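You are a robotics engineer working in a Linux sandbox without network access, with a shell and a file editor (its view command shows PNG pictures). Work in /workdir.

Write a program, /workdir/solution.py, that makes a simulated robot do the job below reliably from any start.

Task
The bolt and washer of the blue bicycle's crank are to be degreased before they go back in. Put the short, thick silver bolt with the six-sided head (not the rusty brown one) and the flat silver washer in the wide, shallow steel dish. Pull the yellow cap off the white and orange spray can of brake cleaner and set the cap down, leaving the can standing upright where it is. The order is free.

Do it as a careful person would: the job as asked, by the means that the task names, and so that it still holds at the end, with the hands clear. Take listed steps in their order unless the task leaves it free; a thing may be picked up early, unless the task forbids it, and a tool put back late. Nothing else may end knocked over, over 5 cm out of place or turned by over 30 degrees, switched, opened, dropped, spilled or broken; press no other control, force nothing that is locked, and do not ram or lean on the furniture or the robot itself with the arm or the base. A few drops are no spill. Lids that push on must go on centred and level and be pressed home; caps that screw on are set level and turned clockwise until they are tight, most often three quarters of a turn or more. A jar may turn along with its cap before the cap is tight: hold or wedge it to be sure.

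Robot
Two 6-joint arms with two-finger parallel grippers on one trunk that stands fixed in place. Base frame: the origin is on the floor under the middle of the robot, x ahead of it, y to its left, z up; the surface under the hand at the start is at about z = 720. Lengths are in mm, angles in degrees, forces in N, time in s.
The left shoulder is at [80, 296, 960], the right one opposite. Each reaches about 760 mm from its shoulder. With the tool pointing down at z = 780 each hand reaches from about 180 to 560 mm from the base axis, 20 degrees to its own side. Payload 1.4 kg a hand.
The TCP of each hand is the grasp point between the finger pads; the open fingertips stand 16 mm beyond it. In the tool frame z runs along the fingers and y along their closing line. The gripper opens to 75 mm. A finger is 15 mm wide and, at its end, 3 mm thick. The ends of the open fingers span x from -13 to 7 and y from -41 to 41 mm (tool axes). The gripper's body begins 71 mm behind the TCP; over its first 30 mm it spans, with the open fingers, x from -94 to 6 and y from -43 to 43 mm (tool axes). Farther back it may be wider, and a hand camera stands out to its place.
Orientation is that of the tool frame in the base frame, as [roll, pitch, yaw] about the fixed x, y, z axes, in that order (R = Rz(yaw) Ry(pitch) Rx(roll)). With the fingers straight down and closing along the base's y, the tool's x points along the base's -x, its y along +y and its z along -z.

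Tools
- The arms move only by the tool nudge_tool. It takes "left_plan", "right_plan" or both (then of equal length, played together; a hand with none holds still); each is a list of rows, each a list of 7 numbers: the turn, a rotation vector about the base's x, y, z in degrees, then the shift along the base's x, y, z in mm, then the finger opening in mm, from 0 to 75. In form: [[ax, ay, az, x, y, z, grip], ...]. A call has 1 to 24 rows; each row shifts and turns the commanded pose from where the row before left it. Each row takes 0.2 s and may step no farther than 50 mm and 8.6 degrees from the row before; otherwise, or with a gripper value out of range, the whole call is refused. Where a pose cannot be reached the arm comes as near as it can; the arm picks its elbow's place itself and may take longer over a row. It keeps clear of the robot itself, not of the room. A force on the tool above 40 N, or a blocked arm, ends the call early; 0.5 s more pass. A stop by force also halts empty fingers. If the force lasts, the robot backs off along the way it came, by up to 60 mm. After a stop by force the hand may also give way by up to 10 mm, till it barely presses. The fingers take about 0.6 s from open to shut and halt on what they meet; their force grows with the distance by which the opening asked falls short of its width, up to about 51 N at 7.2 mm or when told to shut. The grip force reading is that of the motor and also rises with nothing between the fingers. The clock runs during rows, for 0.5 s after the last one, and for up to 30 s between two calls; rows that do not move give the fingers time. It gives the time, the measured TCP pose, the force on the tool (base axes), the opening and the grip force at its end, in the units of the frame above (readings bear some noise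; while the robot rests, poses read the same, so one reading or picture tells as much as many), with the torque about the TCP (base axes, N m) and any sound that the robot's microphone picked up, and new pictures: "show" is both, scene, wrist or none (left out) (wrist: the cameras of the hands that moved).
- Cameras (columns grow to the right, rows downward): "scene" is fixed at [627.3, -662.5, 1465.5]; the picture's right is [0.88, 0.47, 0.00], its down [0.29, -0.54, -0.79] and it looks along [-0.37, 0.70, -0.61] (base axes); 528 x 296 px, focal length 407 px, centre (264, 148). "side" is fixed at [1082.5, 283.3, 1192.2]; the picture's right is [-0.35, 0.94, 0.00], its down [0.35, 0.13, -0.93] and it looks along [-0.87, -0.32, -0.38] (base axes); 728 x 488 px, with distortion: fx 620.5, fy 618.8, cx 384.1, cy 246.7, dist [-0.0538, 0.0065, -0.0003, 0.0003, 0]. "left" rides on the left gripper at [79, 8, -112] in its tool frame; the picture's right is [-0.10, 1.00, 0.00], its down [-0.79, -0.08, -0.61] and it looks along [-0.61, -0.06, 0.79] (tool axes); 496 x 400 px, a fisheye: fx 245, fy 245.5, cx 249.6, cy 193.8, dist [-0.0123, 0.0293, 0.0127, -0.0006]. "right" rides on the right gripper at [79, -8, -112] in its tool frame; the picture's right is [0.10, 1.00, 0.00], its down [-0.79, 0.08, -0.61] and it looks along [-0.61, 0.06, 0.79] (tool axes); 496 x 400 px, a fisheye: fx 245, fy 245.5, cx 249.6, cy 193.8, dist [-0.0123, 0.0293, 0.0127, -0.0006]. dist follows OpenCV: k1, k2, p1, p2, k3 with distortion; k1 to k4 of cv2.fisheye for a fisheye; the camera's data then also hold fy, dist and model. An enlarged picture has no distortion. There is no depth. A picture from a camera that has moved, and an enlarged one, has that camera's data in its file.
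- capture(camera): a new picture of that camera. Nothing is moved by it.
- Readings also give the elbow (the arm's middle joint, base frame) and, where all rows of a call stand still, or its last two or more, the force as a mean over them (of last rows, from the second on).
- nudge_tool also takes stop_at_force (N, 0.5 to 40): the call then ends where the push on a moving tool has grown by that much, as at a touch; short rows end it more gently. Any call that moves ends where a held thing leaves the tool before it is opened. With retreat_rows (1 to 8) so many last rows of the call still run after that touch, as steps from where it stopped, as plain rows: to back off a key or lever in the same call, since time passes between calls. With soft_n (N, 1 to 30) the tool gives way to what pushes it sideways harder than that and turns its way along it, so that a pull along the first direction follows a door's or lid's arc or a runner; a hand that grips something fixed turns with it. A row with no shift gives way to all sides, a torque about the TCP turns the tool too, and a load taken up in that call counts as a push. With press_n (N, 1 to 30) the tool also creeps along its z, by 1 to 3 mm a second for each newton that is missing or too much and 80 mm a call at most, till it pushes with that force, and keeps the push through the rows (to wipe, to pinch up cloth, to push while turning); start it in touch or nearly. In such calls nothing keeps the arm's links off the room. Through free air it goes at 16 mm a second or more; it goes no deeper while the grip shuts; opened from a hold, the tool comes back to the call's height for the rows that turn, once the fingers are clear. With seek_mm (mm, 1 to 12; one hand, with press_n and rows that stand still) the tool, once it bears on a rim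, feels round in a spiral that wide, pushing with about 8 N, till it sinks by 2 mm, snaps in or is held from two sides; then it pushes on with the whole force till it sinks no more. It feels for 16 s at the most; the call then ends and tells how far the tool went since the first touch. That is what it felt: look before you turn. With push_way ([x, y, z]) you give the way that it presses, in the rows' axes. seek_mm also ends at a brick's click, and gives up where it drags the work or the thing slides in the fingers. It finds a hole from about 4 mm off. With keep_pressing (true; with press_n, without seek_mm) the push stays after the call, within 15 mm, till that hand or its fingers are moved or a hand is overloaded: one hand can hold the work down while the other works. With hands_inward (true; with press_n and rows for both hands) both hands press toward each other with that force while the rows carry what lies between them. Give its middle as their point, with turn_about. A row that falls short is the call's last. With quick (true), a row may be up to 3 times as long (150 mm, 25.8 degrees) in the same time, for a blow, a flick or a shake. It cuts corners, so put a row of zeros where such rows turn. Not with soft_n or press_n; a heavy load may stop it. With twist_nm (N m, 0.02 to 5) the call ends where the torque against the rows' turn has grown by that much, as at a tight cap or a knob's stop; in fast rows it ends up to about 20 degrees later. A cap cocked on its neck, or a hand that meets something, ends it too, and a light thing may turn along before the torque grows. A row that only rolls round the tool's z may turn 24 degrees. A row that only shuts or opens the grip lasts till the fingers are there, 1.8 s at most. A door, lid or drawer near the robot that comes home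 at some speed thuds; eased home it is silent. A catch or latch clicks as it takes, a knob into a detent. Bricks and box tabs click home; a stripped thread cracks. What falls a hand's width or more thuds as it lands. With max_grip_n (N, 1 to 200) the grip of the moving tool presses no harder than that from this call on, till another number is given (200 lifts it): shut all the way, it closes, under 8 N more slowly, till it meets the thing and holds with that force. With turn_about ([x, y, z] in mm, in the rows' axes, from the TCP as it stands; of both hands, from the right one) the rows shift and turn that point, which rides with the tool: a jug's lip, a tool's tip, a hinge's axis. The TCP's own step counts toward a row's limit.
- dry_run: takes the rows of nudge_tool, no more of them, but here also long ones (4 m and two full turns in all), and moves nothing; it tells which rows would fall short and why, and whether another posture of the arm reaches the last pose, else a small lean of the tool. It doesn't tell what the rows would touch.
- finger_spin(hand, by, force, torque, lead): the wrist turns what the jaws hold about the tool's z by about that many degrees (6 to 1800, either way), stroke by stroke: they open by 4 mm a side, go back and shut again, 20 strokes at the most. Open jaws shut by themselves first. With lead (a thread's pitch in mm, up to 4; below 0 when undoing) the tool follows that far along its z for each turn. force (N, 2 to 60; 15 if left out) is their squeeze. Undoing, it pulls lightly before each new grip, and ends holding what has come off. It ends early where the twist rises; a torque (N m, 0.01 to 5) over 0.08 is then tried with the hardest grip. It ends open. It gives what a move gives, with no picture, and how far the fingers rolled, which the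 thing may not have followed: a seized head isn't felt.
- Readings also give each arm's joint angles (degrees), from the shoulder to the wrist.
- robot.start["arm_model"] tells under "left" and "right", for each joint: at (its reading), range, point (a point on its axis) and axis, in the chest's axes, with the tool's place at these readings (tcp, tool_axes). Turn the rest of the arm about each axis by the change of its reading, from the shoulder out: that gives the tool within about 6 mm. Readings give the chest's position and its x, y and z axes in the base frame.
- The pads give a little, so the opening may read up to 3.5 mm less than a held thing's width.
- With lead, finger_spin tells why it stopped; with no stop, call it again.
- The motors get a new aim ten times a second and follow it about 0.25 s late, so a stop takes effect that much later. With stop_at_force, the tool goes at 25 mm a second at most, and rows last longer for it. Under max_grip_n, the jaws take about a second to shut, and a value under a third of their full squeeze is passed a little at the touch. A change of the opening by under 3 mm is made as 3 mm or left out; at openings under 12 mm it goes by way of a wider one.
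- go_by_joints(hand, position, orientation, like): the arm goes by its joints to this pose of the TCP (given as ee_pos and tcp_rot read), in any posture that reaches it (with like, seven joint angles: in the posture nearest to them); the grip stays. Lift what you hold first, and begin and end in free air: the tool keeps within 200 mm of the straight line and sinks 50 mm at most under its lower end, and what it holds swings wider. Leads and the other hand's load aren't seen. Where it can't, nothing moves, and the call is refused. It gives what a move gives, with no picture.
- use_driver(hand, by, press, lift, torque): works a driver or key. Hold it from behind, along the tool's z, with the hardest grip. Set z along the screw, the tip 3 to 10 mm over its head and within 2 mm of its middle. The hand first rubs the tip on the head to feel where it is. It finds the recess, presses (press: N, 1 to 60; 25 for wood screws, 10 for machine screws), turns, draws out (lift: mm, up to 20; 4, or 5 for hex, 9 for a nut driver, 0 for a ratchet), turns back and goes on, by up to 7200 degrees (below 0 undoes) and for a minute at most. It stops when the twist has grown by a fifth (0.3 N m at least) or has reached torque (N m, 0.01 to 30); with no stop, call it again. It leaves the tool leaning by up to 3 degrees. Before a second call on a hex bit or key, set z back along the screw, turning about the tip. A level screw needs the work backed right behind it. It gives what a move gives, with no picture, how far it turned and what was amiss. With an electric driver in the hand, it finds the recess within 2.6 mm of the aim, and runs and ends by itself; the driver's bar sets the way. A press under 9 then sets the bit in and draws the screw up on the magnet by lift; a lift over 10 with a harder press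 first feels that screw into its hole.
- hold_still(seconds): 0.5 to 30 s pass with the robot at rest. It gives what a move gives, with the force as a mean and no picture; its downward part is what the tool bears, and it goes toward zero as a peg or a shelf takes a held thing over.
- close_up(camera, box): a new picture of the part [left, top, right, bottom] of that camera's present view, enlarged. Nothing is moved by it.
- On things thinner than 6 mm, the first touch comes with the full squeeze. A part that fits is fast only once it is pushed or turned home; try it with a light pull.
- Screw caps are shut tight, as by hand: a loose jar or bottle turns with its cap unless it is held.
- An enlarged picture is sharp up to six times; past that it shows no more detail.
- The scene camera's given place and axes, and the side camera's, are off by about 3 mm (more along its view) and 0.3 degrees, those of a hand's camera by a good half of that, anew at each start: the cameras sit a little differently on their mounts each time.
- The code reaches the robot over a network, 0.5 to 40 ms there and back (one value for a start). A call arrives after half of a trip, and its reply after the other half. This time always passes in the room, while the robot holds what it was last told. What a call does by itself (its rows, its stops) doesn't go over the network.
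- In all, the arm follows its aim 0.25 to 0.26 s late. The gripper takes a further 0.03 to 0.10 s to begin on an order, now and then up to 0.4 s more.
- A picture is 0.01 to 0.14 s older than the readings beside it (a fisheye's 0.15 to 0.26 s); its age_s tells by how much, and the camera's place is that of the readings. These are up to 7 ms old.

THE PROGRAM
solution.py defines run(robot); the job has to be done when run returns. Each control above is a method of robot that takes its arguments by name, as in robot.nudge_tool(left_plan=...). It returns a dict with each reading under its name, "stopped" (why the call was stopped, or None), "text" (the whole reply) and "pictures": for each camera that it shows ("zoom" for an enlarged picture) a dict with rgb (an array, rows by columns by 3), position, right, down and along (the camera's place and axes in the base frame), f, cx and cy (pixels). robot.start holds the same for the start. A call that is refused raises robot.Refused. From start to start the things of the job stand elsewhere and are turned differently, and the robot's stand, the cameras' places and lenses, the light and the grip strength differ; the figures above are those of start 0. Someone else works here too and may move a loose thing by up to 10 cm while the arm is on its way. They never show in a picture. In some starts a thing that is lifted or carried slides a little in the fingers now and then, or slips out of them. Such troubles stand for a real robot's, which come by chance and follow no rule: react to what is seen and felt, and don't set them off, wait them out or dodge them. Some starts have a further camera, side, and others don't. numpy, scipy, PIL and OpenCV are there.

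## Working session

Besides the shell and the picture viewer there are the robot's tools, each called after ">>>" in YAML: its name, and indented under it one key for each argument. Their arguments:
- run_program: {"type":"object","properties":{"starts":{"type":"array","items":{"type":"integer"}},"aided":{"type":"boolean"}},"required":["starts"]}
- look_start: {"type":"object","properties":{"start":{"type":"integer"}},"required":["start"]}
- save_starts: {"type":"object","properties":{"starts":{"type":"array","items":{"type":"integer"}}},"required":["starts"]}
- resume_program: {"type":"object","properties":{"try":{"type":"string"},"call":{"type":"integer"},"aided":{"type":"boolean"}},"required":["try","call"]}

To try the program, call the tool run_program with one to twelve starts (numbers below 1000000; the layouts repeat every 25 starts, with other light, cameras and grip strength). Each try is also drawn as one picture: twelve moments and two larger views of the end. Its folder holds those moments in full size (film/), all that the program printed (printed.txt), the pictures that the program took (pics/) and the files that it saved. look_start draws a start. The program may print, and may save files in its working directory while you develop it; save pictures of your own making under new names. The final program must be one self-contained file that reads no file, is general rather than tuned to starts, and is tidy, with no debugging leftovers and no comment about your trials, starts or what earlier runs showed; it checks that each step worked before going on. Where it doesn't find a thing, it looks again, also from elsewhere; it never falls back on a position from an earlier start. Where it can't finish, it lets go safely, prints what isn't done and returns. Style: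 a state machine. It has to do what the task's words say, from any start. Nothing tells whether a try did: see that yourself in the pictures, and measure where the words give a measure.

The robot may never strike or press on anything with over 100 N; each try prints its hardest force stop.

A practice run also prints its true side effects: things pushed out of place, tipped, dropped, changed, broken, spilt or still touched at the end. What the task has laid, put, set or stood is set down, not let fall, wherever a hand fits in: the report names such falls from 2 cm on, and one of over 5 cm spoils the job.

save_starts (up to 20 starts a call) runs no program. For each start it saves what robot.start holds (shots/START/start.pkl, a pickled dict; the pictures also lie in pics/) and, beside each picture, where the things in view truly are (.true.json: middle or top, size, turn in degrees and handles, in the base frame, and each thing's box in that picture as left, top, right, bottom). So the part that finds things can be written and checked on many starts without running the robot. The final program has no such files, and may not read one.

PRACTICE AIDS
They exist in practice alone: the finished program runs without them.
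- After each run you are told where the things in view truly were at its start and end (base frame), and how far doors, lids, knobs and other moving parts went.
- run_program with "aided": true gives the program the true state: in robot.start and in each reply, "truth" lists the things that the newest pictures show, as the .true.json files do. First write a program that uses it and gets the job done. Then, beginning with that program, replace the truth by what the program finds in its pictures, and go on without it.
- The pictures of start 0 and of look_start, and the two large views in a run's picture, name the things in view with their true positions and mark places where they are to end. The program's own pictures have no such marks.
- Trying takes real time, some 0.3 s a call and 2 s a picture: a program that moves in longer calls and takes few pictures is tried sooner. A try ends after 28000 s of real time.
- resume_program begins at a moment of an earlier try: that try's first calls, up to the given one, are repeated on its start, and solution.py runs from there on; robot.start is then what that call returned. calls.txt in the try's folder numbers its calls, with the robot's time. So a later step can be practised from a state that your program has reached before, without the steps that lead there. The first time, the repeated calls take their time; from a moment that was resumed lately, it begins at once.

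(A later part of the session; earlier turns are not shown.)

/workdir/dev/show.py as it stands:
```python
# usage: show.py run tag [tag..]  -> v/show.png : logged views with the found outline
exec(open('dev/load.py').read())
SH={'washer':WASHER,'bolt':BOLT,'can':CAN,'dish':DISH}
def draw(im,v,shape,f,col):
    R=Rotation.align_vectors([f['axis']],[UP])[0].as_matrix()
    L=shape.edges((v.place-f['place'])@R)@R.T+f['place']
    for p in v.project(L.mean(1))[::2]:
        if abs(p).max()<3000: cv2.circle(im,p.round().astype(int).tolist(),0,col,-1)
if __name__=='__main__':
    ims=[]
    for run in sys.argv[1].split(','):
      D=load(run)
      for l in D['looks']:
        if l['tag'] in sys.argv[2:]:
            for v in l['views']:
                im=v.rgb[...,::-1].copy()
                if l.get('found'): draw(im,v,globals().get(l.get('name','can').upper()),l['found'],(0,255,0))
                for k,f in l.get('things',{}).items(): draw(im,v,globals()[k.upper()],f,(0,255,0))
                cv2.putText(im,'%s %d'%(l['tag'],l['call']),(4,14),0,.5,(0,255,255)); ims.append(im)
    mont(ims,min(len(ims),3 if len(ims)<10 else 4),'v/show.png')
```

```bash
cd /workdir && cat parts/60_job.py
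```

```text
# ---------------------------------------------------------------------------------- the job

LOOKOUTS = ((300, 300, 965, 0, 10, 0), (330, 150, 965, -20, 15, 0), (450, 220, 965, -10, 30, 0))
FURTHER_LOOKOUTS = ((540, 170, 965, -60, 40, 0), (400, 380, 965, 15, 20, 0), (250, 170, 965, -40, 0, 0))
REST = (290, 400, 985, 0, 5, 0)
CRUISE = TABLE + 225
STRAY = 130.0
OPENINGS = {"washer": 38.0, "bolt": 38.0, "cap": OPEN}
WIDTHS = {"washer": (10, 27), "bolt": (10, 27), "cap": (55, 70)}
HOLD_HEIGHT, HOLD_TILT, HOLD_BACK = 100.0, 78.0, 9.0
PULL_HEIGHT, PULL_BACK = 156.0, 2.5
TASKS = {"washer": "the washer is not in the dish", "bolt": "the bolt is not in the dish",
         "cap": "the cap is not off the can and set down"}
MOST_TRIES, MOST_STEPS = 7, 250


def own(arm, stance):
    """A stance of the left arm, mirrored for the right one."""
    return np.array(stance, float) * (1, arm.side, 1, arm.side, 1, arm.side)


def fan(arm, point, turns, tilts, leans=(0,)):
    """All these angles of a stance; turns count from the way in which the arm reaches out to the point."""
    bearing = np.degrees(np.arctan2(*(point[:2] - arm.model.base)[::-1]))
    return np.array(list(itertools.product(turns, tilts, leans)), float) + (bearing, 0, 0)


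class Job:
    """The state machine: each state is a method that does one step and returns the next state."""

    def __init__(self, robot):
        self.rig = Rig(robot)
        self.room = Room(self.rig)
        self.things, self.last_seen = self.room.things, {}
        self.done, self.tries = set(), dict.fromkeys(TASKS, 0)
        self.task, self.arm, self.holder = "washer", self.rig.left, self.rig.right
        self.stance = self.hold = None

    def run(self):
        state = self.calibrate
        for step in range(MOST_STEPS + 3):
            trace("STATE", state.__name__)  #DBG
            try:
                state = (state if step < MOST_STEPS else self.finish)()
            except (Trouble, self.rig.robot.Refused) as trouble:
                print(f"{state.__name__}: {trouble}")
                trace("TROUBLE", trouble)  #DBG
                state = self.recover
            if state is None:
                break
        for task in TASKS:
            if task not in self.done:
                print("Not done:", TASKS[task])

    # ------------------------------------------------------------------ going and looking

    def go(self, arm, stance):
        """Take the hand to the stance; down among the things it keeps an eye on them on its way."""
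        route = self.room.route(arm, stance)
        while len(route) > 7 and route[4:, 2].min() < CRUISE - 20:
            arm.move(route[:5])
            route = route[5:]
            if arm.stance[2] < CRUISE + 20:
                self.watch(arm)
                if self.room.clearance(arm, route, arm.width)[0].min() < 5:
                    raise Trouble(f"the way of the {arm.name} hand is no longer clear")
        arm.move(route)

    def rest(self, arm):
        if np.linalg.norm(arm.stance[:3] - own(arm, REST)[:3]) > 30:
            self.go(arm, own(arm, REST))

    def go_above(self, arm, stance, back=0.0):
        """Go as near as the arm gets to a place over the stance that is higher than all things."""
        above = shifted((*stance[:2], CRUISE, stance[3], min(stance[4], 50), stance[5]), ahead=-back)
        options = np.vstack([above, between(above, own(arm, REST))])
        gaps, leeway = self.room.clearance(arm, options, arm.width)
        self.go(arm, options[np.argmax((gaps > 18) & (leeway > 8))])

    def track(self, name, views):
        """Follow a large thing that someone may have moved."""
        place = self.things[name].place
        shape, views = self.room.shape_of(name, place), [self.room.unobstructed(view, name) for view in views]
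        found, share = follow(views, shape, place, 12)
        trace("track", name, found, share)  #DBG
        if found.fit < shape.least_fit and share > 0.5:
            guess = best_fit(views, lambda _: shape, likely_places(views, shape, around(place, STRAY), 1), 1)
            other, share = follow(views, shape, guess.place, 12)
            trace("track elsewhere", name, guess, other, share)  #DBG
            found = other if other.fit > found.fit + 0.1 else found
        if found.fit >= shape.least_fit:
            self.room.shift(name, found)

    def watch(self, arm):
        """Take new pictures, and bring the places of the hand, the can and the dish up to date."""
        view = self.rig.look(arm)
        views = [view] * view.located + [self.rig.scene_view()]
        for name in ("can", "dish"):
            if name in self.things:
                self.track(name, views)
        keep("watch", views=views, things=dict(self.things), poses=[(a.pose, a.width) for a in self.rig.arms], capped=self.room.capped)  #DBG
        return view

    def sight(self, view, reach):
        """Find the task's thing within reach of its known place, in a view of the working hand."""
        place = self.things[self.task].place
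        shape = self.room.shape_of(self.task, place)
        views = [view] if self.task == "cap" else self.rig.hand_tiles(self.arm, view, around(place, 0.65 * reach), 3)
        found = fit_shape(views, shape, place, reach, 1)
        trace("sight", shape.name, found, found.place - place, len(views))  #DBG
        keep("sight", views=views, found=found, name=shape.name)  #DBG
        if found.fit < shape.least_fit:
            raise Trouble(f"the {shape.name} is not where it was")
        self.things[self.task] = found
        return found

    def aim(self, view):
        """Aim the stance at the task's thing; tell whether that still lies as it was planned."""
        before, found = self.things[self.task], self.sight(view, 14)
        self.stance[:3] += found.place - before.place
        return np.linalg.norm(found.place - before.place) < 12 and abs(found.axis @ before.axis) > 0.9

    def forget(self, name):
        if name in self.things:
            self.last_seen[name] = self.things.pop(name).place

    def missing(self):
        wanted = ["can", "dish"] + [task for task in TASKS if task not in self.done and self.tries[task] < MOST_TRIES]
        return [name for name in wanted if name not in self.things and (name != "cap" or not self.room.capped)]

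    def find(self, name, views, reach):
        """The named thing's best fit, anywhere on the top or tumbled within reach of its last place."""
        def shape_at(place):
            return self.room.shape_of(name, place)

        places = likely_places(views, shape_at(np.zeros(3)), WORK_AREA, 3, self.room.unclaimed)
        if name in LOOSE and name in self.last_seen:
            near = grid(around(self.last_seen[name], reach), 24).reshape(-1, 3)
            near = near[(self.rig.map.roughness(near, 14) > 0.3) & self.room.unclaimed(near, but="dish")]
            fits = [fit_shape(views, shape_at(place), place, 13, 1) for place in near]
            places += [found.place for found in sorted(fits, key=lambda found: -found.fit)[:8]]
        return best_fit(views, shape_at, places, 3)

    def seek(self, wide, close, reach):
        """Search the pictures for the things whose places are not known."""
        for name in ("can", "dish", *TASKS):
            if name in self.missing():
                if name == "can" and name in self.last_seen:
                    self.room.capped = shows_cap(wide, self.last_seen[name], STRAY)
                found = self.find(name, close if name in ("washer", "bolt") else wide, reach)
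                trace("seek", name, found, self.room.capped)  #DBG
                if found.fit >= self.room.shape_of(name, found.place).least_fit:
                    self.things[name] = found
                    if name in ("washer", "bolt") and self.room.floor(found.place):
                        self.done.add(name)

    # ------------------------------------------------------------------ states: getting to know the room

    def calibrate(self):
        """Map the top, and find the errors of the cameras' mounts and of the joints' readings."""
        rig = self.rig
        tiles = rig.scene_tiles(WORK_AREA, 3)
        rig.map = TableMap(tiles)
        for arm in rig.arms:
            self.go(arm, own(arm, LOOKOUTS[0]))
        views = [view for view in map(rig.look, rig.arms) if view.located]
        if views:
            rig.scene_error = rig.map.scene_error(rig.scene, views)
            for tile in tiles:
                tile.pose = moved(tile.pose, rig.scene_error)
            rig.map = TableMap(tiles)
        for arm in rig.arms:
            arm.sightings.clear()
        tips = {arm: [] for arm in rig.arms}
        for stance, arm in itertools.product(LOOKOUTS, rig.arms):
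            self.go(arm, own(arm, stance))
            view = rig.look(arm)
            tips[arm].append(rig.fingertip_view(arm))
            if view.located:
                rig.map.add(view)
        for arm in rig.arms:
            trace("mount", arm.name, mount_error(tips[arm], arm.mount, arm.width))  #DBG
            arm.remount(mount_error(tips[arm], arm.mount, arm.width))
        return self.survey

    def survey(self):
        """Look over the top with both hands, from ever more places while something is missing."""
        rig, wide, close = self.rig, [], []
        rig.map.renew()
        for further, stance in enumerate(LOOKOUTS[::-1] + FURTHER_LOOKOUTS, 1 - len(LOOKOUTS)):
            for arm in rig.arms:
                self.go(arm, own(arm, stance))
                view = self.watch(arm)
                if view.located:
                    rig.map.add(view)
                    wide.append(view)
                    close += rig.hand_tiles(arm, view, WORK_AREA, 3)
            if further >= 0 and close:
                if self.last_seen: keep("survey", wide=wide, close=close, unlike=rig.map.unlike.astype(np.float16), last=dict(self.last_seen), known=dict(self.things))  #DBG
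                self.seek(wide + [rig.scene_view()], close, STRAY + 60 * further)
                if not self.missing():
                    break
        for task in TASKS:
            if self.lacks(task):
                self.tries[task] += 3
        return self.choose

    def lacks(self, task):
        """Whether the place of something that the task needs is not known."""
        needed = {task, "dish"} if task != "cap" else {"can"} if self.room.capped else {"cap"}
        return task not in self.done and not needed <= set(self.things)

    def choose(self):
        waiting = [task for task in TASKS if task not in self.done and self.tries[task] < MOST_TRIES]
        if not waiting:
            return self.finish
        self.task = next((task for task in waiting if not self.lacks(task)), None)
        if self.task is None:
            self.task = waiting[0]
            return self.survey
        self.tries[self.task] += 1
        return self.plan_cap if self.task == "cap" and self.room.capped else self.plan_pick

    # ------------------------------------------------------------------ states: picking a thing up

    def pinches(self, arm):
        """The stances in which the arm could pinch the task's thing, with their merits."""
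        thing = self.things[self.task]
        leans = (0, -10, 10, -20, 20) if self.task == "bolt" else (0,)
        angles = fan(arm, thing.place, range(-90, 91, 10), range(0, 51, 5), leans)
        if self.task == "bolt":
            above, depth = (2.0, 7.0) if thing.axis[2] > 0.9 else (-7.0, 9.0)
        else:
            above, depth = (-1.0, 2.0) if self.task == "washer" else (-12.0, 20.0)
        stances = pinching(thing.place + above * UP, angles, depth)
        stances[:, 2] += np.maximum(TABLE - arm.lowest(stances, OPENINGS[self.task]), 0) * (angles[:, 2] != 0)
        merits = self.room.merit(arm, stances, OPENINGS[self.task], self.task, [(0, 32), (0, 100)])
        askew = np.maximum(abs(stance_pose(stances)[:, :2, 1] @ thing.axis[:2]) - 0.1, 0)
        return stances, merits - 250 * askew - 0.012 * (angles[:, 1] - 10) ** 2 - abs(angles[:, 2])

    def plan_pick(self):
        """Choose the hand and its stance; one that also reaches the dish comes first."""
        options = []
        for arm in self.rig.arms:
            stances, merits = self.pinches(arm)
            if self.task != "cap":
                ends, end_merits = self.settings(arm, self.dish_spots(), range(0, 51, 5))
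                change = abs(stances[:, 4, None] - ends[:, 4])
                merits += np.where(change <= 25, end_merits - 0.5 * change, -np.inf).max(1).clip(min=100)
            options.append((merits.max(), arm, stances[merits.argmax()]))
            trace("option", arm.name, float(merits.max()), stances[merits.argmax()])  #DBG
        merit, self.arm, self.stance = max(options, key=lambda option: option[0])
        if np.isinf(merit):
            raise Trouble(f"no hand can get at the {self.task}")
        return self.approach

    def still_clear(self, arm, stance, opening, working_on):
        return self.room.clearance(arm, stance, opening, working_on, alone=True)[0][0] > 2

    def approach(self):
        arm = self.arm
        self.rest(self.rig.other(arm))
        arm.set_grip(OPENINGS[self.task])
        if arm.stance[2] > CRUISE - 50 or apart(arm.stance, self.stance) > 80:
            self.go_above(arm, self.stance)
            self.watch(arm)
        for height in (100, 60 if self.task == "cap" else 32):
            if not self.still_clear(arm, self.stance, arm.grip, self.task):
                return self.plan_pick
            self.go(arm, shifted(self.stance, up=height))
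            if not self.aim(self.watch(arm)):
                return self.plan_pick
        return self.pinch

    def pinch(self):
        arm = self.arm
        arm.creep(shifted(self.stance, up=45 if self.task == "cap" else 14))
        if not self.aim(self.rig.look(arm)):
            return self.plan_pick
        arm.creep(self.stance, beyond=8.0 if self.task == "washer" else 0.0)
        trace("down", arm.stance - self.stance)  #DBG
        arm.set_grip(0.0)
        least, most = WIDTHS[self.task]
        if not least < arm.width < most:
            raise Trouble(f"the fingers missed the {self.task}")
        arm.take(LOOSE[self.task].points(self.things.pop(self.task)), stance_pose(self.stance))
        arm.move(shifted(self.stance, up=36), 8.0)
        return self.carry

    # ------------------------------------------------------------------ states: carrying and setting down

    def settings(self, arm, spots, tilts):
        """The stances in which the arm could set its load on these spots, with their merits."""
        angles = fan(arm, spots.mean(0), range(-75, 76, 15), tilts)
        stances = np.vstack([pinching(spot, angles, 4.0) for spot in spots])
        stances[:, 2] += np.repeat(spots[:, 2], len(angles)) - arm.lowest(stances, arm.width)
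        return stances, self.room.merit(arm, stances, OPENINGS[self.task], self.task, [(0, 25), (0, 55)])

    def dish_spots(self):
        """Free places on the dish's floor."""
        spots = np.r_[self.things["dish"].place[:2], TABLE + DISH_FLOOR] + np.vstack([circle(16, 6), circle(30, 10)])
        return spots[self.room.unclaimed(spots, 16, but="dish")]

    def bare_spots(self, near):
        """The best few places of bare top near a point, with what speaks against each."""
        spots = grid((220, 620, -400, 400), 20).reshape(-1, 3).astype(float)
        spots = spots[self.room.unclaimed(spots, 65)]
        roughness = self.rig.map.roughness(spots, 48 if self.task == "cap" else 36)
        costs = 600 * np.maximum(roughness - 0.16, 0) + 0.08 * apart(spots, near)
        best = np.argsort(costs)[:40]
        return spots[best], costs[best] - costs.min()

    def destination(self):
        """Where to set the load: a part in the dish, or else where the other hand can take it over."""
        arm, tilt = self.arm, self.stance[4]
        tilts = [value for value in tilt + np.arange(-35, 26, 5) if 0 <= value <= 60]
        if self.task != "cap":
            stances, merits = self.settings(arm, self.dish_spots(), [value for value in tilts if value >= tilt - 25])
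            merits -= 0.5 * abs(stances[:, 4] - tilt) + 0.3 * apart(stances, self.things["dish"].place)
            if np.isfinite(merits.max()):
                return stances[merits.argmax()]
        spots, costs = self.bare_spots(arm.stance if self.task == "cap" else np.array([340.0, -20.0 * arm.side]))
        stances, merits = self.settings(arm, spots, tilts)
        merits -= 1.5 * abs(stances[:, 4] - tilt) + np.repeat(costs, len(stances) // len(spots))
        if np.isinf(merits.max()):
            raise Trouble(f"there is no place to set the {self.task} down")
        return stances[merits.argmax()]

    def carry(self):
        arm = self.arm
        self.watch(arm)
        goal, before = self.destination(), dict(self.things)
        trace("destination", goal)  #DBG
        self.go(arm, shifted(goal, up=45))
        self.watch(arm)
        if not arm.holds:
            raise Trouble(f"the {self.task} slipped out of the fingers")
        if any(apart(thing.place, before[name].place) > 12 for name, thing in self.things.items()):
            return self.carry
        self.stance = goal
        return self.set_down

    def set_down(self):
        arm = self.arm
        if not arm.creep(self.stance, beyond=15.0):
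            raise Trouble(f"the {self.task} found no support")
        trace("down", arm.stance - self.stance)  #DBG
        self.things[self.task] = Found(arm.let_go(OPENINGS[self.task]), UP, 0.0)
        arm.move(shifted(arm.stance, up=75 if self.task == "cap" else 60), 10.0)
        return self.check

    def check(self):
        """See that the thing lies where it was set."""
        place = self.sight(self.watch(self.arm), 22).place
        if self.task == "cap":
            return self.check_can
        if self.room.floor(place):
            self.done.add(self.task)
        return self.choose

    # ------------------------------------------------------------------ states: the cap

    def plan_cap(self):
        """Choose which hand holds the can and which pulls the cap; they must face each other."""
        can, options = self.things["can"].place, []
        angles = np.arange(40.0, 141.0, 4.0)
        for holder in self.rig.arms:
            puller = self.rig.other(holder)
            holds = np.array([(*can[:2], TABLE + HOLD_HEIGHT, -holder.side * angle, HOLD_TILT, 0) for angle in angles])
            holds = shifted(holds, ahead=-HOLD_BACK)
            hold_merits = self.room.merit(holder, holds, OPEN, "can", [(-35, 0), (-65, 0)])
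            angle, tilt = (values.ravel() for values in np.meshgrid(angles, np.arange(35.0, 86.0, 5.0)))
            pulls = np.column_stack([-puller.side * angle, tilt, 0 * tilt])
            pulls = shifted(pinching(np.r_[can[:2], TABLE + PULL_HEIGHT], pulls, 16.0), ahead=-PULL_BACK)
            pull_merits = self.room.merit(puller, pulls, OPEN, "can", [(-35, 0), (-65, 0), (0, 55), (-65, 55)])
            skew = abs(angles[:, None] + angle - 180)
            merits = hold_merits[:, None] + pull_merits - 0.3 * abs(tilt - 50) - 0.08 * skew ** 2
            hold, pull = np.unravel_index(merits.argmax(), merits.shape)
            options.append((merits.max(), holder, holds[hold], pulls[pull]))
            trace("option", holder.name, float(merits.max()), holds[hold], pulls[pull])  #DBG
        merit, self.holder, self.hold, self.stance = max(options, key=lambda option: option[0])
        if merit < 0:
            raise Trouble("the hands cannot get at the can from two sides")
        self.arm = self.rig.other(self.holder)
        return self.approach_can

    def approach_can(self):
        before = self.things["can"].place
        for arm, stance in ((self.holder, self.hold), (self.arm, self.stance)):
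            self.go_above(arm, stance, back=90)
            arm.set_grip(OPEN)
            self.watch(arm)
        clear = self.still_clear(self.holder, shifted(self.hold, ahead=-65), OPEN, "can")
        if not clear or apart(self.things["can"].place, before) > 8:
            return self.plan_cap
        for stance in (self.hold, self.stance):
            stance[:3] += self.things["can"].place - before
        return self.hold_can

    def grip_can(self, arm, stance):
        """Slide the open fingers around the can or its cap, aiming by the hand's camera, and shut them."""
        place = self.things["can"].place
        self.go(arm, shifted(stance, ahead=-65, up=8))
        for short in (38, 0):
            view = self.rig.look(arm)
            found, _ = follow([view], CAN, place, 12, 0 if view.located else 10)
            trace("aim", arm.name, view.located, found, found.place - place)  #DBG
            keep("aim", views=[view], found=found)  #DBG
            if found.fit < CAN.least_fit:
                raise Trouble("the can is not where it was")
            goal = stance + np.r_[found.place - place, 0, 0, 0]
            if arm.creep(shifted(goal, ahead=-short), level_way(stance)) and apart(arm.stance, goal) > short + 6:
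                raise Trouble(f"the {arm.name} hand met something on its way to the can")
        arm.set_grip(0.0)
        if not 58 < arm.width < 70:
            raise Trouble(f"the {arm.name} hand missed the can")
        self.things["can"] = replace(found, place=np.r_[found.place[:2], place[2]])
        return self.things["can"].place - place

    def hold_can(self):
        self.stance[:3] += self.grip_can(self.holder, self.hold)
        return self.grip_cap

    def grip_cap(self):
        self.grip_can(self.arm, self.stance)
        return self.pull_cap

    def pull_cap(self):
        """Pull ever harder, with the other hand pressing the can down as hard, till the cap gives."""
        arm, holder = self.arm, self.holder
        joints, holding, start = arm.joints, holder.joints, arm.pose
        for force in np.arange(3.0, 31.0, 1.5):
            holder.strain(holding, -(force + 1) * UP)
            arm.strain(joints, force * UP)
            if arm.pose[2, 3] > start[2, 3] + 8 + 0.4 * force:
                break
        else:
            raise Trouble("the cap does not come off")
        trace("pulled", force, arm.pose[:3, 3] - start[:3, 3])  #DBG
        cap = Found(np.r_[self.things["can"].place[:2], TABLE + CAP_FOOT + CAP_HEIGHT / 2], UP, 1.0)
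        arm.take(CAP.points(cap), start)
        self.room.capped = False
        lifted = shifted(pose_stance(start), up=55)
        arm.move([lifted, shifted(lifted, ahead=-65)], 10.0)
        if not arm.holds:
            raise Trouble("the cap slipped out of the fingers")
        return self.release_can

    def release_can(self):
        self.withdraw(self.holder)
        self.rest(self.holder)
        return self.carry

    def check_can(self):
        """See that the can stands there without its cap."""
        self.go_above(self.arm, self.arm.stance, back=60)
        views = [self.watch(self.arm), self.rig.scene_view()]
        place = self.things["can"].place
        found, share = follow([self.room.unobstructed(view, "can") for view in views], BARE_CAN, place, 12)
        trace("check can", found, share)  #DBG
        if found.fit < BARE_CAN.least_fit or shows_cap(views, place, 8):
            raise Trouble("the can is not seen standing without its cap")
        self.done.add("cap")
        return self.choose

    # ------------------------------------------------------------------ states: trouble and the end

    def withdraw(self, arm):
        """Open the hand and take it back the way it came."""
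        at_can = "can" in self.things and apart(arm.stance, self.things["can"].place) < 55
        arm.let_go(OPEN if at_can or arm.width > 45 else OPENINGS["bolt"])
        if arm.stance[2] < (CRUISE - 30 if at_can else TABLE + 70):
            arm.move(shifted(arm.stance, ahead=-65) if at_can else shifted(arm.stance, up=50), 8.0)

    def recover(self):
        """Free the hands, or carry on with what one still holds; then look anew for what is in doubt."""
        arm = self.arm
        arm.play(arm.still(4))
        self.withdraw(self.rig.other(arm))
        if arm.holds:
            self.tries[self.task] += 1
            self.rest(self.rig.other(arm))
            return self.carry if self.tries[self.task] < MOST_TRIES else self.put_down
        if len(arm.load):
            self.last_seen[self.task] = arm.pose[:3, 3]
        self.withdraw(arm)
        for each in (arm, self.rig.other(arm)):
            self.watch(each)
            self.rest(each)
        self.forget(self.task)
        if self.task == "cap":
            self.forget("can")
        return self.survey if self.rig.left.sightings or self.rig.right.sightings else self.calibrate

    def put_down(self):
        """Set the load on whatever is below it."""
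        arm = self.arm
        arm.creep(np.r_[arm.stance[:2], TABLE, arm.stance[3:]])
        self.withdraw(arm)
        return self.choose

    def finish(self):
        if self.arm.holds:
            return self.put_down
        for arm in self.rig.arms:
            self.rest(arm)
        return None


def run(robot):
    Job(robot).run()
```

```bash
cd /workdir && cat parts/40_arm.py parts/50_rig.py; cat dev/harness.py dev/build.sh dev/load.py dev/edit.py
```

```text
# ---------------------------------------------------------------------------------- the arms

FINGER_PROFILE = ((16, -5, 3), (8, -12, 5), (-2, -21, 7), (-13, -31, 12), (-25, -42, 18),
                  (-36, -55, 23), (-45, -72, 28), (-52, -94, 29))
HAND_BALLS = np.array(
    [(x, y, z, 0) for x in np.linspace(-94, 7, 7) for y in np.linspace(-45, 45, 7) for z in (-55, -82)]
    + [(-88, 0, -98, 16), (-44, 0, -95, 32), (-44, 0, -120, 32), (88, 0, -120, 19)]
    + [(x, 0, -121, 8) for x in (0, 20, 40, 60)], float)


def finger_points(opening, side):
    """Points on one finger in the tool frame; its profile gives (z, least x, thickness)."""
    return np.array([(x, side * (opening / 2 + y), z) for z, least, thick in FINGER_PROFILE
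                     for x in np.linspace(least, 7, int((7 - least) / 14) + 2) for y in (0, thick)])


def hand_parts(opening):
    palm = HAND_BALLS[HAND_BALLS[:, 3] == 0, :3]
    stem = np.vstack([circle(32, 12) + (-44, 0, z) for z in (-82, -100, -130, -160)])
    fingers = [finger_points(opening, side) for side in (-1, 1)]
    return [palm, stem] + [f[f[:, 2] >= -13] for f in fingers] + [f[f[:, 2] <= -13] for f in fingers]


def hand_balls(opening):
    """Balls (x, y, z, radius) that hold the hand, the fingers last, in the tool frame."""
    fingers = np.vstack([finger_points(opening, side) for side in (-1, 1)])
    return np.vstack([HAND_BALLS, np.pad(fingers, ((0, 0), (0, 1)))])


def pinching(point, angles, depth):
    """Stances with these angles in which the lowest depth mm of the fingers flank a point."""
    x, z = np.mgrid[-21:6.6:0.25, -2:16.1:0.25]
    blade = x >= np.interp(z, *np.array(FINGER_PROFILE)[::-1, :2].T)
    tilts, index = np.unique(np.radians(angles[:, 1]), return_inverse=True)
    sin, cos = np.sin(tilts)[:, None], np.cos(tilts)[:, None]
    ahead, up = z[blade] * sin - x[blade] * cos, -z[blade] * cos - x[blade] * sin
    low = up < up.min(1, keepdims=True) + depth
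    ahead, up, lean = ((ahead * low).sum(1) / low.sum(1))[index], up.min(1)[index], np.radians(angles[:, 2])
    stances = np.column_stack([np.tile(point, (len(angles), 1)), angles])
    return shifted(stances, ahead=-ahead, aside=up * np.sin(lean), up=-up * np.cos(lean))


class Kinematics:
    """A six-joint arm: a turntable, three pitch joints, then the wrist's yaw and roll."""

    JOINTS = [0, 1, 3, 4, 5, 6]
    SQUARE = np.array([0.0, 0.0, 90.0, 0.0, 90.0, 0.0])

    def __init__(self, model, chest):
        self.at = np.array(model["at"])[self.JOINTS]
        self.limits = np.array(model["range"])[self.JOINTS]
        self.pivots = np.array(model["point"])[self.JOINTS] + chest
        self.axes = np.array(model["axis"])[self.JOINTS]
        self.tool = pose(Rotation.from_matrix(np.array(model["tool_axes"]).T).as_matrix(),
                         np.array(model["tcp"]) + chest)
        links = self.links(self.SQUARE[None])[:, 0]
        pivots = np.array([carry(link, pivot[None])[0] for link, pivot in zip(links, self.pivots)])
        axes = np.einsum("nij,nj->ni", links[:, :3, :3], self.axes)
        flat = pivots[:, 0] + 1j * pivots[:, 2]
        self.base = pivots[0, :2]
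        self.shoulder = flat[1] - self.base[0]
        self.upper, self.fore = flat[2] - flat[1], flat[3] - flat[2]
        self.wrist_length = pivots[4, 0] - pivots[3, 0]
        self.wrist = carry(np.linalg.inv(links[5] @ self.tool), np.r_[pivots[4, :2], pivots[5, 2]][None])
        self.signs = np.sign([axes[0, 2], axes[1, 1], axes[2, 1], axes[3, 1], axes[4, 2], axes[5, 0]])

    def links(self, joints):
        frame, frames = np.eye(4), []
        for pivot, axis, change in zip(self.pivots, self.axes, (joints - self.at).T):
            rotation = turn(change[:, None] * axis)
            frame = frame @ pose(rotation, pivot - rotation @ pivot)
            frames.append(frame)
        return np.array(frames)

    def forward(self, joints):
        return self.links(joints)[5] @ self.tool

    def levers(self, joints):
        """The TCP's motion (m) for each radian of each joint."""
        links = self.links(joints[None])[:, 0]
        pivots = carry(links, self.pivots[:, None])[:, 0]
        axes = np.einsum("nij,nj->ni", links[:, :3, :3], self.axes)
        return np.cross(axes, (links[5] @ self.tool)[:3, 3] - pivots) / 1000

    def inverse(self, frames):
        """The joints for these tool poses, the mm of reach to spare, and balls that hold the arm."""
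        wrist = carry(frames, self.wrist)[:, 0]
        outward = wrist[:, 0] - self.base[0] + 1j * (wrist[:, 1] - self.base[1])
        swing = np.angle(outward)
        local = np.swapaxes(turn(np.outer(np.degrees(swing), [0, 0, 1])), 1, 2) @ frames[:, :3, :3]
        pitch, yaw = np.arctan2(-local[:, 2, 2], local[:, 0, 2]), np.arcsin(np.clip(local[:, 1, 2], -1, 1))
        roll = np.arctan2(local[:, 1, 0], local[:, 1, 1])
        forward = np.exp(-1j * pitch)
        hand = abs(outward) + 1j * wrist[:, 2]
        span = hand - self.wrist_length * forward - self.shoulder
        upper, fore = abs(self.upper), abs(self.fore)
        cosine = (upper ** 2 + abs(span) ** 2 - fore ** 2) / (2 * upper * abs(span))
        elbow = upper * np.exp(1j * (np.angle(span) + np.arccos(np.clip(cosine, -1, 1))))
        first, second = -np.angle(elbow / self.upper), -np.angle((span - elbow) / self.fore)
        angles = np.column_stack([swing, first, second - first, pitch - second, yaw, roll])
        middles = [hand, hand + 45j * forward, hand - self.wrist_length * forward / 2]
        middles += [self.shoulder + elbow + share * (span - elbow) for share in (1, 0.8, 0.6, 0.4, 0.2, 0)]
        middles = np.column_stack(middles)
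        level = middles.real * np.exp(1j * swing)[:, None]
        radii = np.broadcast_to([38.0, 44.0, 42.0, 50.0] + [42.0] * 5, level.shape)
        balls = np.stack([level.real + self.base[0], level.imag + self.base[1], middles.imag, radii], -1)
        return self.SQUARE + self.signs * np.degrees(angles), upper + fore - abs(span), balls


class Arm:
    """One arm: its readings, what the pictures tell of their error, and its moves."""

    PRIOR = np.r_[[3.0] * 6, [0.4] * 3, 6.0, 6.0, 1.5]
    STIFFNESS = np.array([80.0, 80.0, 80.0, 10.0, 10.0, 10.0])
    PIVOT = pose(np.eye(3), [450.0, 0.0, TABLE])

    def __init__(self, rig, name):
        start = rig.robot.start
        self.rig, self.name, self.side = rig, name, 1 if name == "left" else -1
        self.model = Kinematics(start["arm_model"][name], np.array(start["chest position"]))
        self.mount = np.linalg.inv(self.reading) @ View(start["pictures"][name]).pose
        self.offsets, self.frame = np.zeros(6), np.eye(4)
        self.sightings = []
        self.aim, self.grip = self.modelled, OPEN
        self.load = np.zeros((0, 4))

    @property
    def reading(self):
        angles = self.rig.state[self.name + "_tcp_rot"]
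        return pose(Rotation.from_euler("xyz", angles, degrees=True).as_matrix(),
                    self.rig.state[self.name + "_ee_pos"])

    @property
    def width(self):
        return self.rig.state[self.name + "_gripper_width"]

    @property
    def holds(self):
        return len(self.load) > 0 and self.width > 4.0

    @property
    def joints(self):
        return self.model.inverse(self.reading[None])[0][0]

    @property
    def modelled(self):
        return self.model.forward(self.joints[None])[0]

    @property
    def pose(self):
        return self.frame @ self.model.forward(self.joints[None] + self.offsets)[0]

    @property
    def stance(self):
        return pose_stance(self.pose)

    def learn(self, true_pose):
        """Fit the joints' offsets to all sightings, and make the newest one hold exactly."""
        self.sightings.append((self.joints, true_pose))
        joints, seen = (np.array(column) for column in zip(*self.sightings))

        def misfit(errors):
            frame = moved(self.PIVOT, errors[6:]) @ np.linalg.inv(self.PIVOT)
            expected = frame @ self.model.forward(joints + errors[:6])
            return np.r_[(expected - seen)[:, :3, 3].ravel(), 4 * turn_between(seen, expected).ravel(),
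                         errors / self.PRIOR]

        self.offsets = least_squares(misfit, np.r_[self.offsets, np.zeros(6)], loss="soft_l1").x[:6]
        self.frame = true_pose @ np.linalg.inv(self.model.forward(joints[-1:] + self.offsets)[0])

    def remount(self, error):
        """Take the camera to sit elsewhere on the hand, by this much in the tool frame."""
        self.mount = pose(np.eye(3), error) @ self.mount
        if self.sightings:
            self.sightings = [(joints, seen @ pose(np.eye(3), -error)) for joints, seen in self.sightings]
            self.frame = self.pose @ pose(np.eye(3), -error) @ np.linalg.inv(self.pose) @ self.frame

    def solve(self, frames):
        """For true poses: the joints to ask for, how far they are from any limit, the arm's balls."""
        joints, reach, balls = self.model.inverse(np.linalg.inv(self.frame) @ frames)
        joints = joints - self.offsets
        spare = np.minimum(joints - self.model.limits[:, 0], self.model.limits[:, 1] - joints).min(1)
        balls[..., :3] = carry(self.frame, balls[..., :3])
        return joints, np.minimum(spare, reach / 2), balls

    def balls(self, frames, opening):
        """Balls that hold the arm, the hand and its load at these poses, and the joints' leeway."""
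        _, leeway, arm = self.solve(frames)
        hand = np.vstack([hand_balls(opening), self.load])
        radii = np.broadcast_to(hand[:, 3:], (len(frames), len(hand), 1))
        return np.concatenate([arm, np.dstack([carry(frames, hand[:, :3]), radii])], 1), leeway

    def lowest(self, stances, opening):
        """The height of the lowest point of the fingers and their load in these stances."""
        points = np.vstack([hand_balls(opening)[len(HAND_BALLS):], self.load])[:, :3]
        return carry(stance_pose(stances), points)[..., 2].min(1)

    def rows(self, start, joints, step):
        """Rows that lead from a pose, given as the readings do, through these postures."""
        rows = []
        for frame in self.model.forward(joints):
            change = np.r_[turn_between(start, frame), frame[:3, 3] - start[:3, 3]]
            count = int(max(np.linalg.norm(change[:3]) / 7, np.linalg.norm(change[3:]) / step)) + 1
            rows += [np.r_[change / count, self.grip].tolist()] * count
            start = frame
        return rows

    def still(self, count):
        return [[0.0] * 6 + [float(self.grip)]] * count

    def play(self, rows, **options):
        for first in range(0, len(rows), 24):
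            self.rig.nudge({self: rows[first:first + 24]}, **options)

    def move(self, stances, step=30.0):
        self.play(self.rows(self.aim, self.solve(stance_pose(np.atleast_2d(stances)))[0], step) + self.still(1))
        if np.linalg.norm((self.aim - self.modelled)[:3, 3]) > 30:
            self.aim = self.modelled
            raise Trouble(f"the {self.name} hand fell short of its place")

    def creep(self, stance, way=-UP, beyond=0.0):
        """Close in on the stance along a way, or pass it by beyond; tell whether the hand met something.

        The steps never turn back, so the joints' friction stays on one side, and each of them
        takes up a part of the error across the way.
        """
        goal, distances = stance_pose(stance), []
        for _ in range(40):
            here = self.pose
            error, twist = goal[:3, 3] - here[:3, 3], turn_between(here, goal)
            distances.append(error @ way)
            trace("creep", self.name, error, twist)  #DBG
            if distances[-1] + beyond < 0.8:
                return False
            if len(distances) > 3 and distances[-4] - distances[-1] < 1.2:
                return True
            ahead = min(np.clip(distances[-1] / 3, 2.5, 8.0), max(distances[-1] + beyond, 1.5))
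            across = error - distances[-1] * way
            change = np.r_[0.5 * twist * (abs(twist) > 0.8), ahead * way + 0.6 * across]
            self.play(self.rows(self.modelled, self.solve(moved(here, change)[None])[0], 5.0) + self.still(1))
        raise Trouble(f"the {self.name} hand does not get to its place")

    def strain(self, joints, force):
        """Push with a force from this posture, by asking each soft joint as far beyond it as that takes."""
        asked = joints + np.degrees(self.model.levers(joints) @ force / self.STIFFNESS)
        asked = np.clip(asked, self.model.limits[:, 0] + 1, self.model.limits[:, 1] - 1)
        self.play(self.rows(self.aim, asked[None], 10.0) + self.still(1))

        if opening != self.grip:
            self.grip = opening
            self.play(self.still(3))

    def take(self, points, grasp):
        """Count these points as the hand's load; grasp is the pose in which it gripped them."""
        self.load = np.pad(carry(np.linalg.inv(grasp), points), ((0, 0), (0, 1)))

    def let_go(self, opening):
        """Stop pressing, open the fingers and tell where the load is."""
        place = carry(self.pose, self.load[:, :3]).mean(0) if len(self.load) else self.pose[:3, 3]
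        self.load = self.load[:0]
        self.strain(self.joints, np.zeros(3))
        self.set_grip(opening)
        return place


class Rig:
    """The robot with its newest readings, its two arms and its cameras."""

    def __init__(self, robot):
        self.robot, self.state = robot, dict(robot.start)
        self.scene = View(robot.start["pictures"]["scene"])
        self.left, self.right = Arm(self, "left"), Arm(self, "right")
        self.arms = (self.left, self.right)
        self.scene_error = np.zeros(6)
        self.map = None

    def other(self, arm):
        return self.left if arm is self.right else self.right

    def nudge(self, plans, **options):
        """Play rows for one arm or both, and keep track of the poses that they command."""
        reply = self.robot.nudge_tool(**{arm.name + "_plan": rows for arm, rows in plans.items()}, **options)
        self.state.update(reply)
        for arm, rows in plans.items():
            for row in rows:
                arm.aim = moved(arm.aim, np.array(row[:6]))
            if reply["stopped"]:
                arm.aim = arm.modelled
        if reply["stopped"]:
            raise Trouble(f"a move was stopped: {reply['stopped']}")

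    def enlarge(self, camera, box):
        return View(self.robot.close_up(camera=camera, box=box)["pictures"]["zoom"])

    def scene_view(self):
        view = View(self.robot.capture(camera="scene")["pictures"]["scene"])
        view.pose = moved(view.pose, self.scene_error)
        return view

    def scene_tiles(self, area, zoom, height=0.0):
        points = grid(area, 8, TABLE + height).reshape(-1, 3)
        tiles = [self.enlarge("scene", box) for box in tile_boxes(self.scene, points, zoom)]
        for tile in tiles:
            tile.pose = moved(tile.pose, self.scene_error)
        return tiles

    @staticmethod
    def as_hand_view(arm, view, border):
        view.pose = arm.pose @ arm.mount
        view.hide([carry(arm.pose, part) for part in hand_parts(arm.width)], border)
        return view

    def locate(self, arm, view):
        """Learn from a picture of its camera where the hand truly is; tell whether that worked."""
        self.as_hand_view(arm, view, 5)
        located = (bool(arm.sightings) and self.map.locate(view, True)) or self.map.locate(view, False)
        seen = view.pose @ np.linalg.inv(arm.mount)
        trace("locate", arm.name, located, seen[:3, 3], seen[:3, 3] - arm.pose[:3, 3], turn_between(arm.pose, seen))  #DBG
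        if located:
            arm.learn(seen)
        return located

    def look(self, arm):
        self.state.update(self.robot.capture(camera=arm.name))
        view = View(self.state["pictures"][arm.name])
        view.located = self.locate(arm, view)
        return view

    def hand_tiles(self, arm, view, area, zoom):
        """Enlarged pictures of the part of the area that the hand's camera sees well."""
        points = grid(area, 8).reshape(-1, 3)
        points = points[(view.pixel_size(points) < 2.2) & (unit(points - view.place) @ view.pose[:3, 2] > 0.6)]
        return [self.as_hand_view(arm, self.enlarge(arm.name, box), 8) for box in tile_boxes(view, points, zoom)]

    def fingertip_view(self, arm):
        view = View(self.robot.start["pictures"][arm.name])
        view.pose = arm.mount
        tips = view.project(np.array([[x, y, 16.0] for x in (-12, 24) for y in (-52, 52)]))
        view = self.enlarge(arm.name, np.r_[tips.min(0), tips.max(0)].astype(int).tolist())
        view.pose = arm.mount
        return view




# ---- development harness
import pickle, time, traceback
np.set_printoptions(suppress=True, linewidth=220, precision=2)
LOG = {"looks": []}
TRACE = []
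CALLS = [0, 0.0]
def trace(*a):
    TRACE.append("[%d %.0f] " % (CALLS[0], CALLS[1]) + " ".join("%.2f" % x if isinstance(x, float) else str(x) for x in a))
Found.__repr__ = lambda f: "<%s%s fit %.2f>" % (f.place.round(1), "" if f.axis[2] > .99 else f.axis.round(2), f.fit)
def keep(tag, **what):
    LOG["looks"].append(dict(tag=tag, call=CALLS[0], **what))
def strip(o):
    if isinstance(o, View): return ("View", dict(o.__dict__))
    if isinstance(o, Found): return dict(o.__dict__)
    if isinstance(o, dict): return {k: strip(v) for k, v in o.items()}
    if isinstance(o, (list, tuple)): return [strip(v) for v in o]
    return o
class Spy:
    def __init__(self, robot):
        self._r = robot; self.start = robot.start; self.Refused = robot.Refused
    def __getattr__(self, name):
        f = getattr(self._r, name)
        def call(**k):
            r = f(**k); CALLS[0] += 1
            if "time" in r: CALLS[1] = r["time"]
            if name == "nudge_tool":
                for s in ("left", "right"):
                    if s + "_plan" in k:
                        extra = [l for l in r["text"].splitlines() if any(w in l for w in ("sound", "hear", "short", "left the"))]
                        trace("   nudge", s, len(k[s + "_plan"]), np.array(r[s + "_ee_pos"]), "F", np.array(r[s + "_ft_force"]), "w", r[s + "_gripper_width"], "g", r[s + "_grasp_force"], r["stopped"] or "", *extra)
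            if r.get("truth"): LOG.setdefault("truth", []).append((CALLS[0], r["truth"]))
            return r
        return call
MAIN = run
def run(robot):
    t0 = time.time()
    try:
        MAIN(Spy(robot))
    except Exception:
        print(traceback.format_exc()[-1500:])
    finally:
        open("trace.txt", "w").write("\n".join(TRACE) + "\n")
        pickle.dump(strip(LOG), open("log.pkl", "wb"))
        print("calls %d, robot time %.0f, real %.0f, cpu %.0f" % (CALLS[0], CALLS[1], time.time() - t0, time.process_time()))
#!/bin/bash
# dev/build.sh [final] [extra.py]
cd /workdir
if [ "$1" = final ]; then cat parts/*.py | grep -v '#DBG$' > solution.py
else cat parts/*.py dev/harness.py $1 > solution.py; fi
python3 -m py_compile solution.py && wc -l solution.py
import glob,pickle,json,time,sys
def trace(*a): pass
for f in sorted(glob.glob('/workdir/parts/*.py')): exec(compile(open(f).read(),f,'exec'))
exec(open('/workdir/dev/mont.py').read().split("if __name__")[0])
np.set_printoptions(suppress=True,linewidth=200,precision=2)
def unstrip(o):
    if isinstance(o,tuple) and len(o)==2 and isinstance(o[0],str) and o[0]=='View':
        v=View.__new__(View); v.__dict__.update(o[1]); return v
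    if isinstance(o,dict): return {k:unstrip(v) for k,v in o.items()}
    if isinstance(o,list): return [unstrip(v) for v in o]
    return o
def load(run): return unstrip(pickle.load(open(run+'/log.pkl','rb')))
def truth(n):
    th={}
    for f in glob.glob(f'/workdir/shots/{n%25}/pics/*.true.json'):
        for t in json.load(open(f))['things']: th[t['name']]=np.array(t['centre'])
    return th
class Fake:
    def __init__(s,n): s.start=pickle.load(open(f'/workdir/shots/{n}/start.pkl','rb'))
def edit(p,*pairs):
    s=open('/workdir/parts/'+p).read()
    for a,b in pairs:
        assert s.count(a)>=1,(p,a); s=s.replace(a,b)
    open('/workdir/parts/'+p,'w').write(s)
def cut(p,a,b):
    s=open('/workdir/parts/'+p).read(); i=s.index(a); return s[i:s.index(b,i)]
```

```bash
cd /workdir && cat dev/t24.py; cat dev/t23.py; cat dev/kin.py; ls runs; ls runs/015_start12 runs/006_start1; df -h /workdir | tail -1
```

```text
import sys; __name__='m'
exec(open('dev/show.py').read())
D=load('runs/015_start12')['looks']
first=[l['views'][0] for l in D if l['tag']=='watch'][:6]
S=[l for l in D if l['tag']=='survey']
M=TableMap.__new__(TableMap); M.points=grid(M.AREA,1)
F=[(*M.flatten(v,1),v.place) for v in first]
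ims=[]
for l in (S[0],S[2]):
    sc=[]
    for v in l['wide']:
        s,seen=M.flatten(v,1)
        for f,fs,p in F:
            if np.linalg.norm(p-v.place)<40:
                print((p-v.place).round(1),end=' '); sc.append(np.sqrt(blur(blur(s-f,1.5)**2*(seen&fs),4)))
    print()
    for k in(2,3):
        c=np.sort(sc,0)[-k:].mean(0); P=peaks(c[40:630,180:1060],M.points[40:630,180:1060],10,20)
        print(k,[(p[:2].round().tolist(),round(float(c[int(p[0])-150,int(p[1])+600]),2)) for p in P])
    ims.append(cv2.cvtColor(np.clip(c*500,0,255).astype(np.uint8),cv2.COLOR_GRAY2BGR))
mont(ims,1,'v/show.png')
import sys; __name__='m'
exec(open('dev/show.py').read())
S=[l for l in load('runs/015_start12')['looks'] if l['tag']=='survey']
ims=[]
for l in S[:3]:
    for p,fl in(((453,235.5),13),((718,-127),0),((756,-169),0),((774,-168),0),((410,270),13),((450,280),13)):
        p=np.array(p,float); o=[]
        for votes in(1,2,3):
            f=fit_shape(l['close'],BOLT.raised(fl),p,10,votes); o.append('%.2f'%f.fit)
        print(l['call'],p,o,f.place,f.axis)
        if l is S[0] and p[0] in(453,):
            mid=np.r_[p,742]; V=sorted([v for v in l['close'] if v.shows(mid,8)],key=lambda v:v.pixel_size(mid))
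            for v in V[:8]:
                im=v.rgb[...,::-1].copy(); draw(im,v,BOLT,f.__dict__,(0,255,0)); c=v.project(mid).astype(int); im=cv2.copyMakeBorder(im,80,80,80,80,0)[c[1]:c[1]+160,c[0]:c[0]+160]
                im=cv2.resize(im,(320,320)); cv2.putText(im,'%s %.2f'%(v.place.round(),v.pixel_size(mid)),(4,14),0,.5,(0,255,255)); ims.append(im)
mont(ims,4,'v/show.png')
# ideal-kinematics test of the planning: kin.py first last [shuffle seed]
exec(open('dev/load.py').read())
import io,contextlib
TR=[]
def trace(*a): TR.append(' '.join(str(x) for x in a))
def keep(*a,**k): pass
class Ideal:
    class Refused(Exception): pass
    def __init__(s,n,world):
        s.start=Fake(n).start; s.world=world; s.held={}; s.job=None; s.worst=(99,''); s.lee=(99,''); s.rows=0; s.high=0
        s.cmd={a:pose(Rotation.from_euler('xyz',s.start[a+'_tcp_rot'],degrees=True).as_matrix(),s.start[a+'_ee_pos']) for a in('left','right')}
        s.w={'left':75.,'right':75.}; s.act=dict(s.cmd)
    def nudge_tool(s,**k):
        out={'stopped':None}
        for a in('left','right'):
            rows=k.get(a+'_plan')
            if not rows: continue
            arm=getattr(s.job.rig,a); assert len(rows)<=24; frames=[]
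            for r in rows:
                r=np.array(r); assert np.linalg.norm(r[:3])<8.6 and np.linalg.norm(r[3:6])<50; s.rows+=1
                s.cmd[a]=moved(s.cmd[a],r[:6]); p=s.cmd[a].copy()
                pts=carry(p,np.vstack([hand_balls(s.w[a])[len(HAND_BALLS):,:3],arm.load[:,:3]]))
                fl=TABLE+(DISH_FLOOR if apart(p[:3,3],s.world['dish'])<63 else 0)
                p[2,3]+=max(0,fl-pts[:,2].min()); s.act[a]=p; frames.append(p)
                if r[6]>0:
                    s.w[a]=r[6]
                    if a in s.held:
                        n,off=s.held.pop(a)
                        if n!='can':
                            q=carry(p,off[None])[0]; s.world[n]=np.r_[q[:2],fl+LOOSE[n].lies[0][0]]
                elif a not in s.held:
                    n=min(s.world,key=lambda n:np.linalg.norm(s.world[n]-p[:3,3])+99*(n=='dish'))
                    s.w[a]={'washer':18,'bolt':13,'can':65,'cap':65}[n]; s.held[a]=(n,carry(np.linalg.inv(p),s.world[n][None])[0])
            g,l=s.job.room.clearance(arm,np.array([pose_stance(f) for f in frames]),s.w[a],'can' if s.job.now in('hold_can','grip_cap','pull_cap','release_can') else s.job.task if s.job.now in ('pinch','set_down','approach') else None)
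            s.worst=min(s.worst,(round(g.min(),1),s.job.now+' '+a)); s.lee=min(s.lee,(round(l.min(),1),s.job.now+' '+a))
            if len(arm.load) and s.job.task!='cap': s.high=max(s.high,max(f[2,3] for f in frames)-TABLE)
            out.update({a+'_ee_pos':p[:3,3],a+'_tcp_rot':Rotation.from_matrix(p[:3,:3]).as_euler('xyz',degrees=True),a+'_gripper_width':s.w[a]})
        return out
class Bare:
    def roughness(s,p,r): return np.where((p[...,0]>270+r)&(p[...,0]<560-r),.1,.6)
class T(Job):
    def calibrate(s):
        s.rig.map=Bare(); s.rig.look=lambda arm:type('V',(),{'located':True}); s.rig.left.sightings=[1]; return s.survey
    def survey(s):
        for a in s.rig.arms: s.go(a,own(a,LOOKOUTS[0]))
        for n in s.missing(): s.things[n]=Found(s.rig.robot.world[n].copy(),AX.get(n,UP),1.)
        return s.choose
    def watch(s,arm): pass
    def sight(s,v,r):
        s.things[s.task]=Found(s.rig.robot.world[s.task].copy(),AX.get(s.task,UP),1.); return s.things[s.task]
    def check_can(s):
        s.go_above(s.arm,s.arm.stance,back=60); s.done.add('cap'); return s.choose
def follow(views,shape,place,reach,rise=0): return Found(place,UP,1.),1
_tr=trace
def trace(*a):
    if a[0]=='STATE': J.now=a[1]
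    _tr(*a)
if __name__=='__main__':
  for n in range(int(sys.argv[1]),int(sys.argv[2])):
    t=truth(n); AX={}
    W={'can':np.r_[t['brake cleaner can'][:2],808],'dish':np.r_[t['parts dish'][:2],762],'washer':np.r_[t['22 mm washer'][:2],721],'bolt':np.r_[t['crank bolt'][:2],735]}
    note=''
    if len(sys.argv)>3:
        rng=np.random.default_rng(int(sys.argv[3])*100+n); k=sys.argv[4] if len(sys.argv)>4 else rng.choice(list(W))
        while True:
            a=rng.uniform(0,6.28); q=W[k]+rng.uniform(50,100)*np.array([np.cos(a),np.sin(a),0])
            if all(apart(q,W[o])>Room.RADII[k]+Room.RADII[o]+15 for o in W if o!=k) and q[0]>230+Room.RADII[k]: break
        W[k]=q; note='%s->%s'%(k,q[:2].round())
        if k=='bolt': a=rng.uniform(0,6.28); AX['bolt']=np.array([.93*np.cos(a),.93*np.sin(a),.36]); q[2]=729.3
    W['cap']=W['can']+(0,0,65)
    R=Ideal(n,W); J=R.job=T(R); TR.clear(); t0=time.time(); b=io.StringIO()
    with contextlib.redirect_stdout(b): J.run()
    print(n,note,'done',len(J.done),'tries',list(J.tries.values()),'gap',R.worst,'lee',R.lee,'high %.0f rows %d %.0fs'%(R.high,R.rows,time.time()-t0),'|'.join(b.getvalue().splitlines()[:3]),flush=True)
    open('/tmp/kin_%d.txt'%n,'w').write('\n'.join(l for l in TR if not l.startswith('creep')))
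003_start0
004_start0
004_start10
005_start8
006_start1
006_start10
006_start12
006_start16
006_start19
006_start2
006_start21
006_start3
006_start5
006_start7
006_start8
006_start9
007_start0
008_start0
009_start0
010_start0
011_start4
012_start14
013_start14
014_start0
014_start12
014_start3
014_start7
015_start0
015_start12
015_start3
015_start7
runs/006_start1:
calls.txt
film
film.png
log.pkl
pics
printed.txt
solution.py

runs/015_start12:
calls.txt
film
film.png
log.pkl
pics
printed.txt
solution.py
trace.txt
/dev/vda        252G  3.8G   78G   5% /
```

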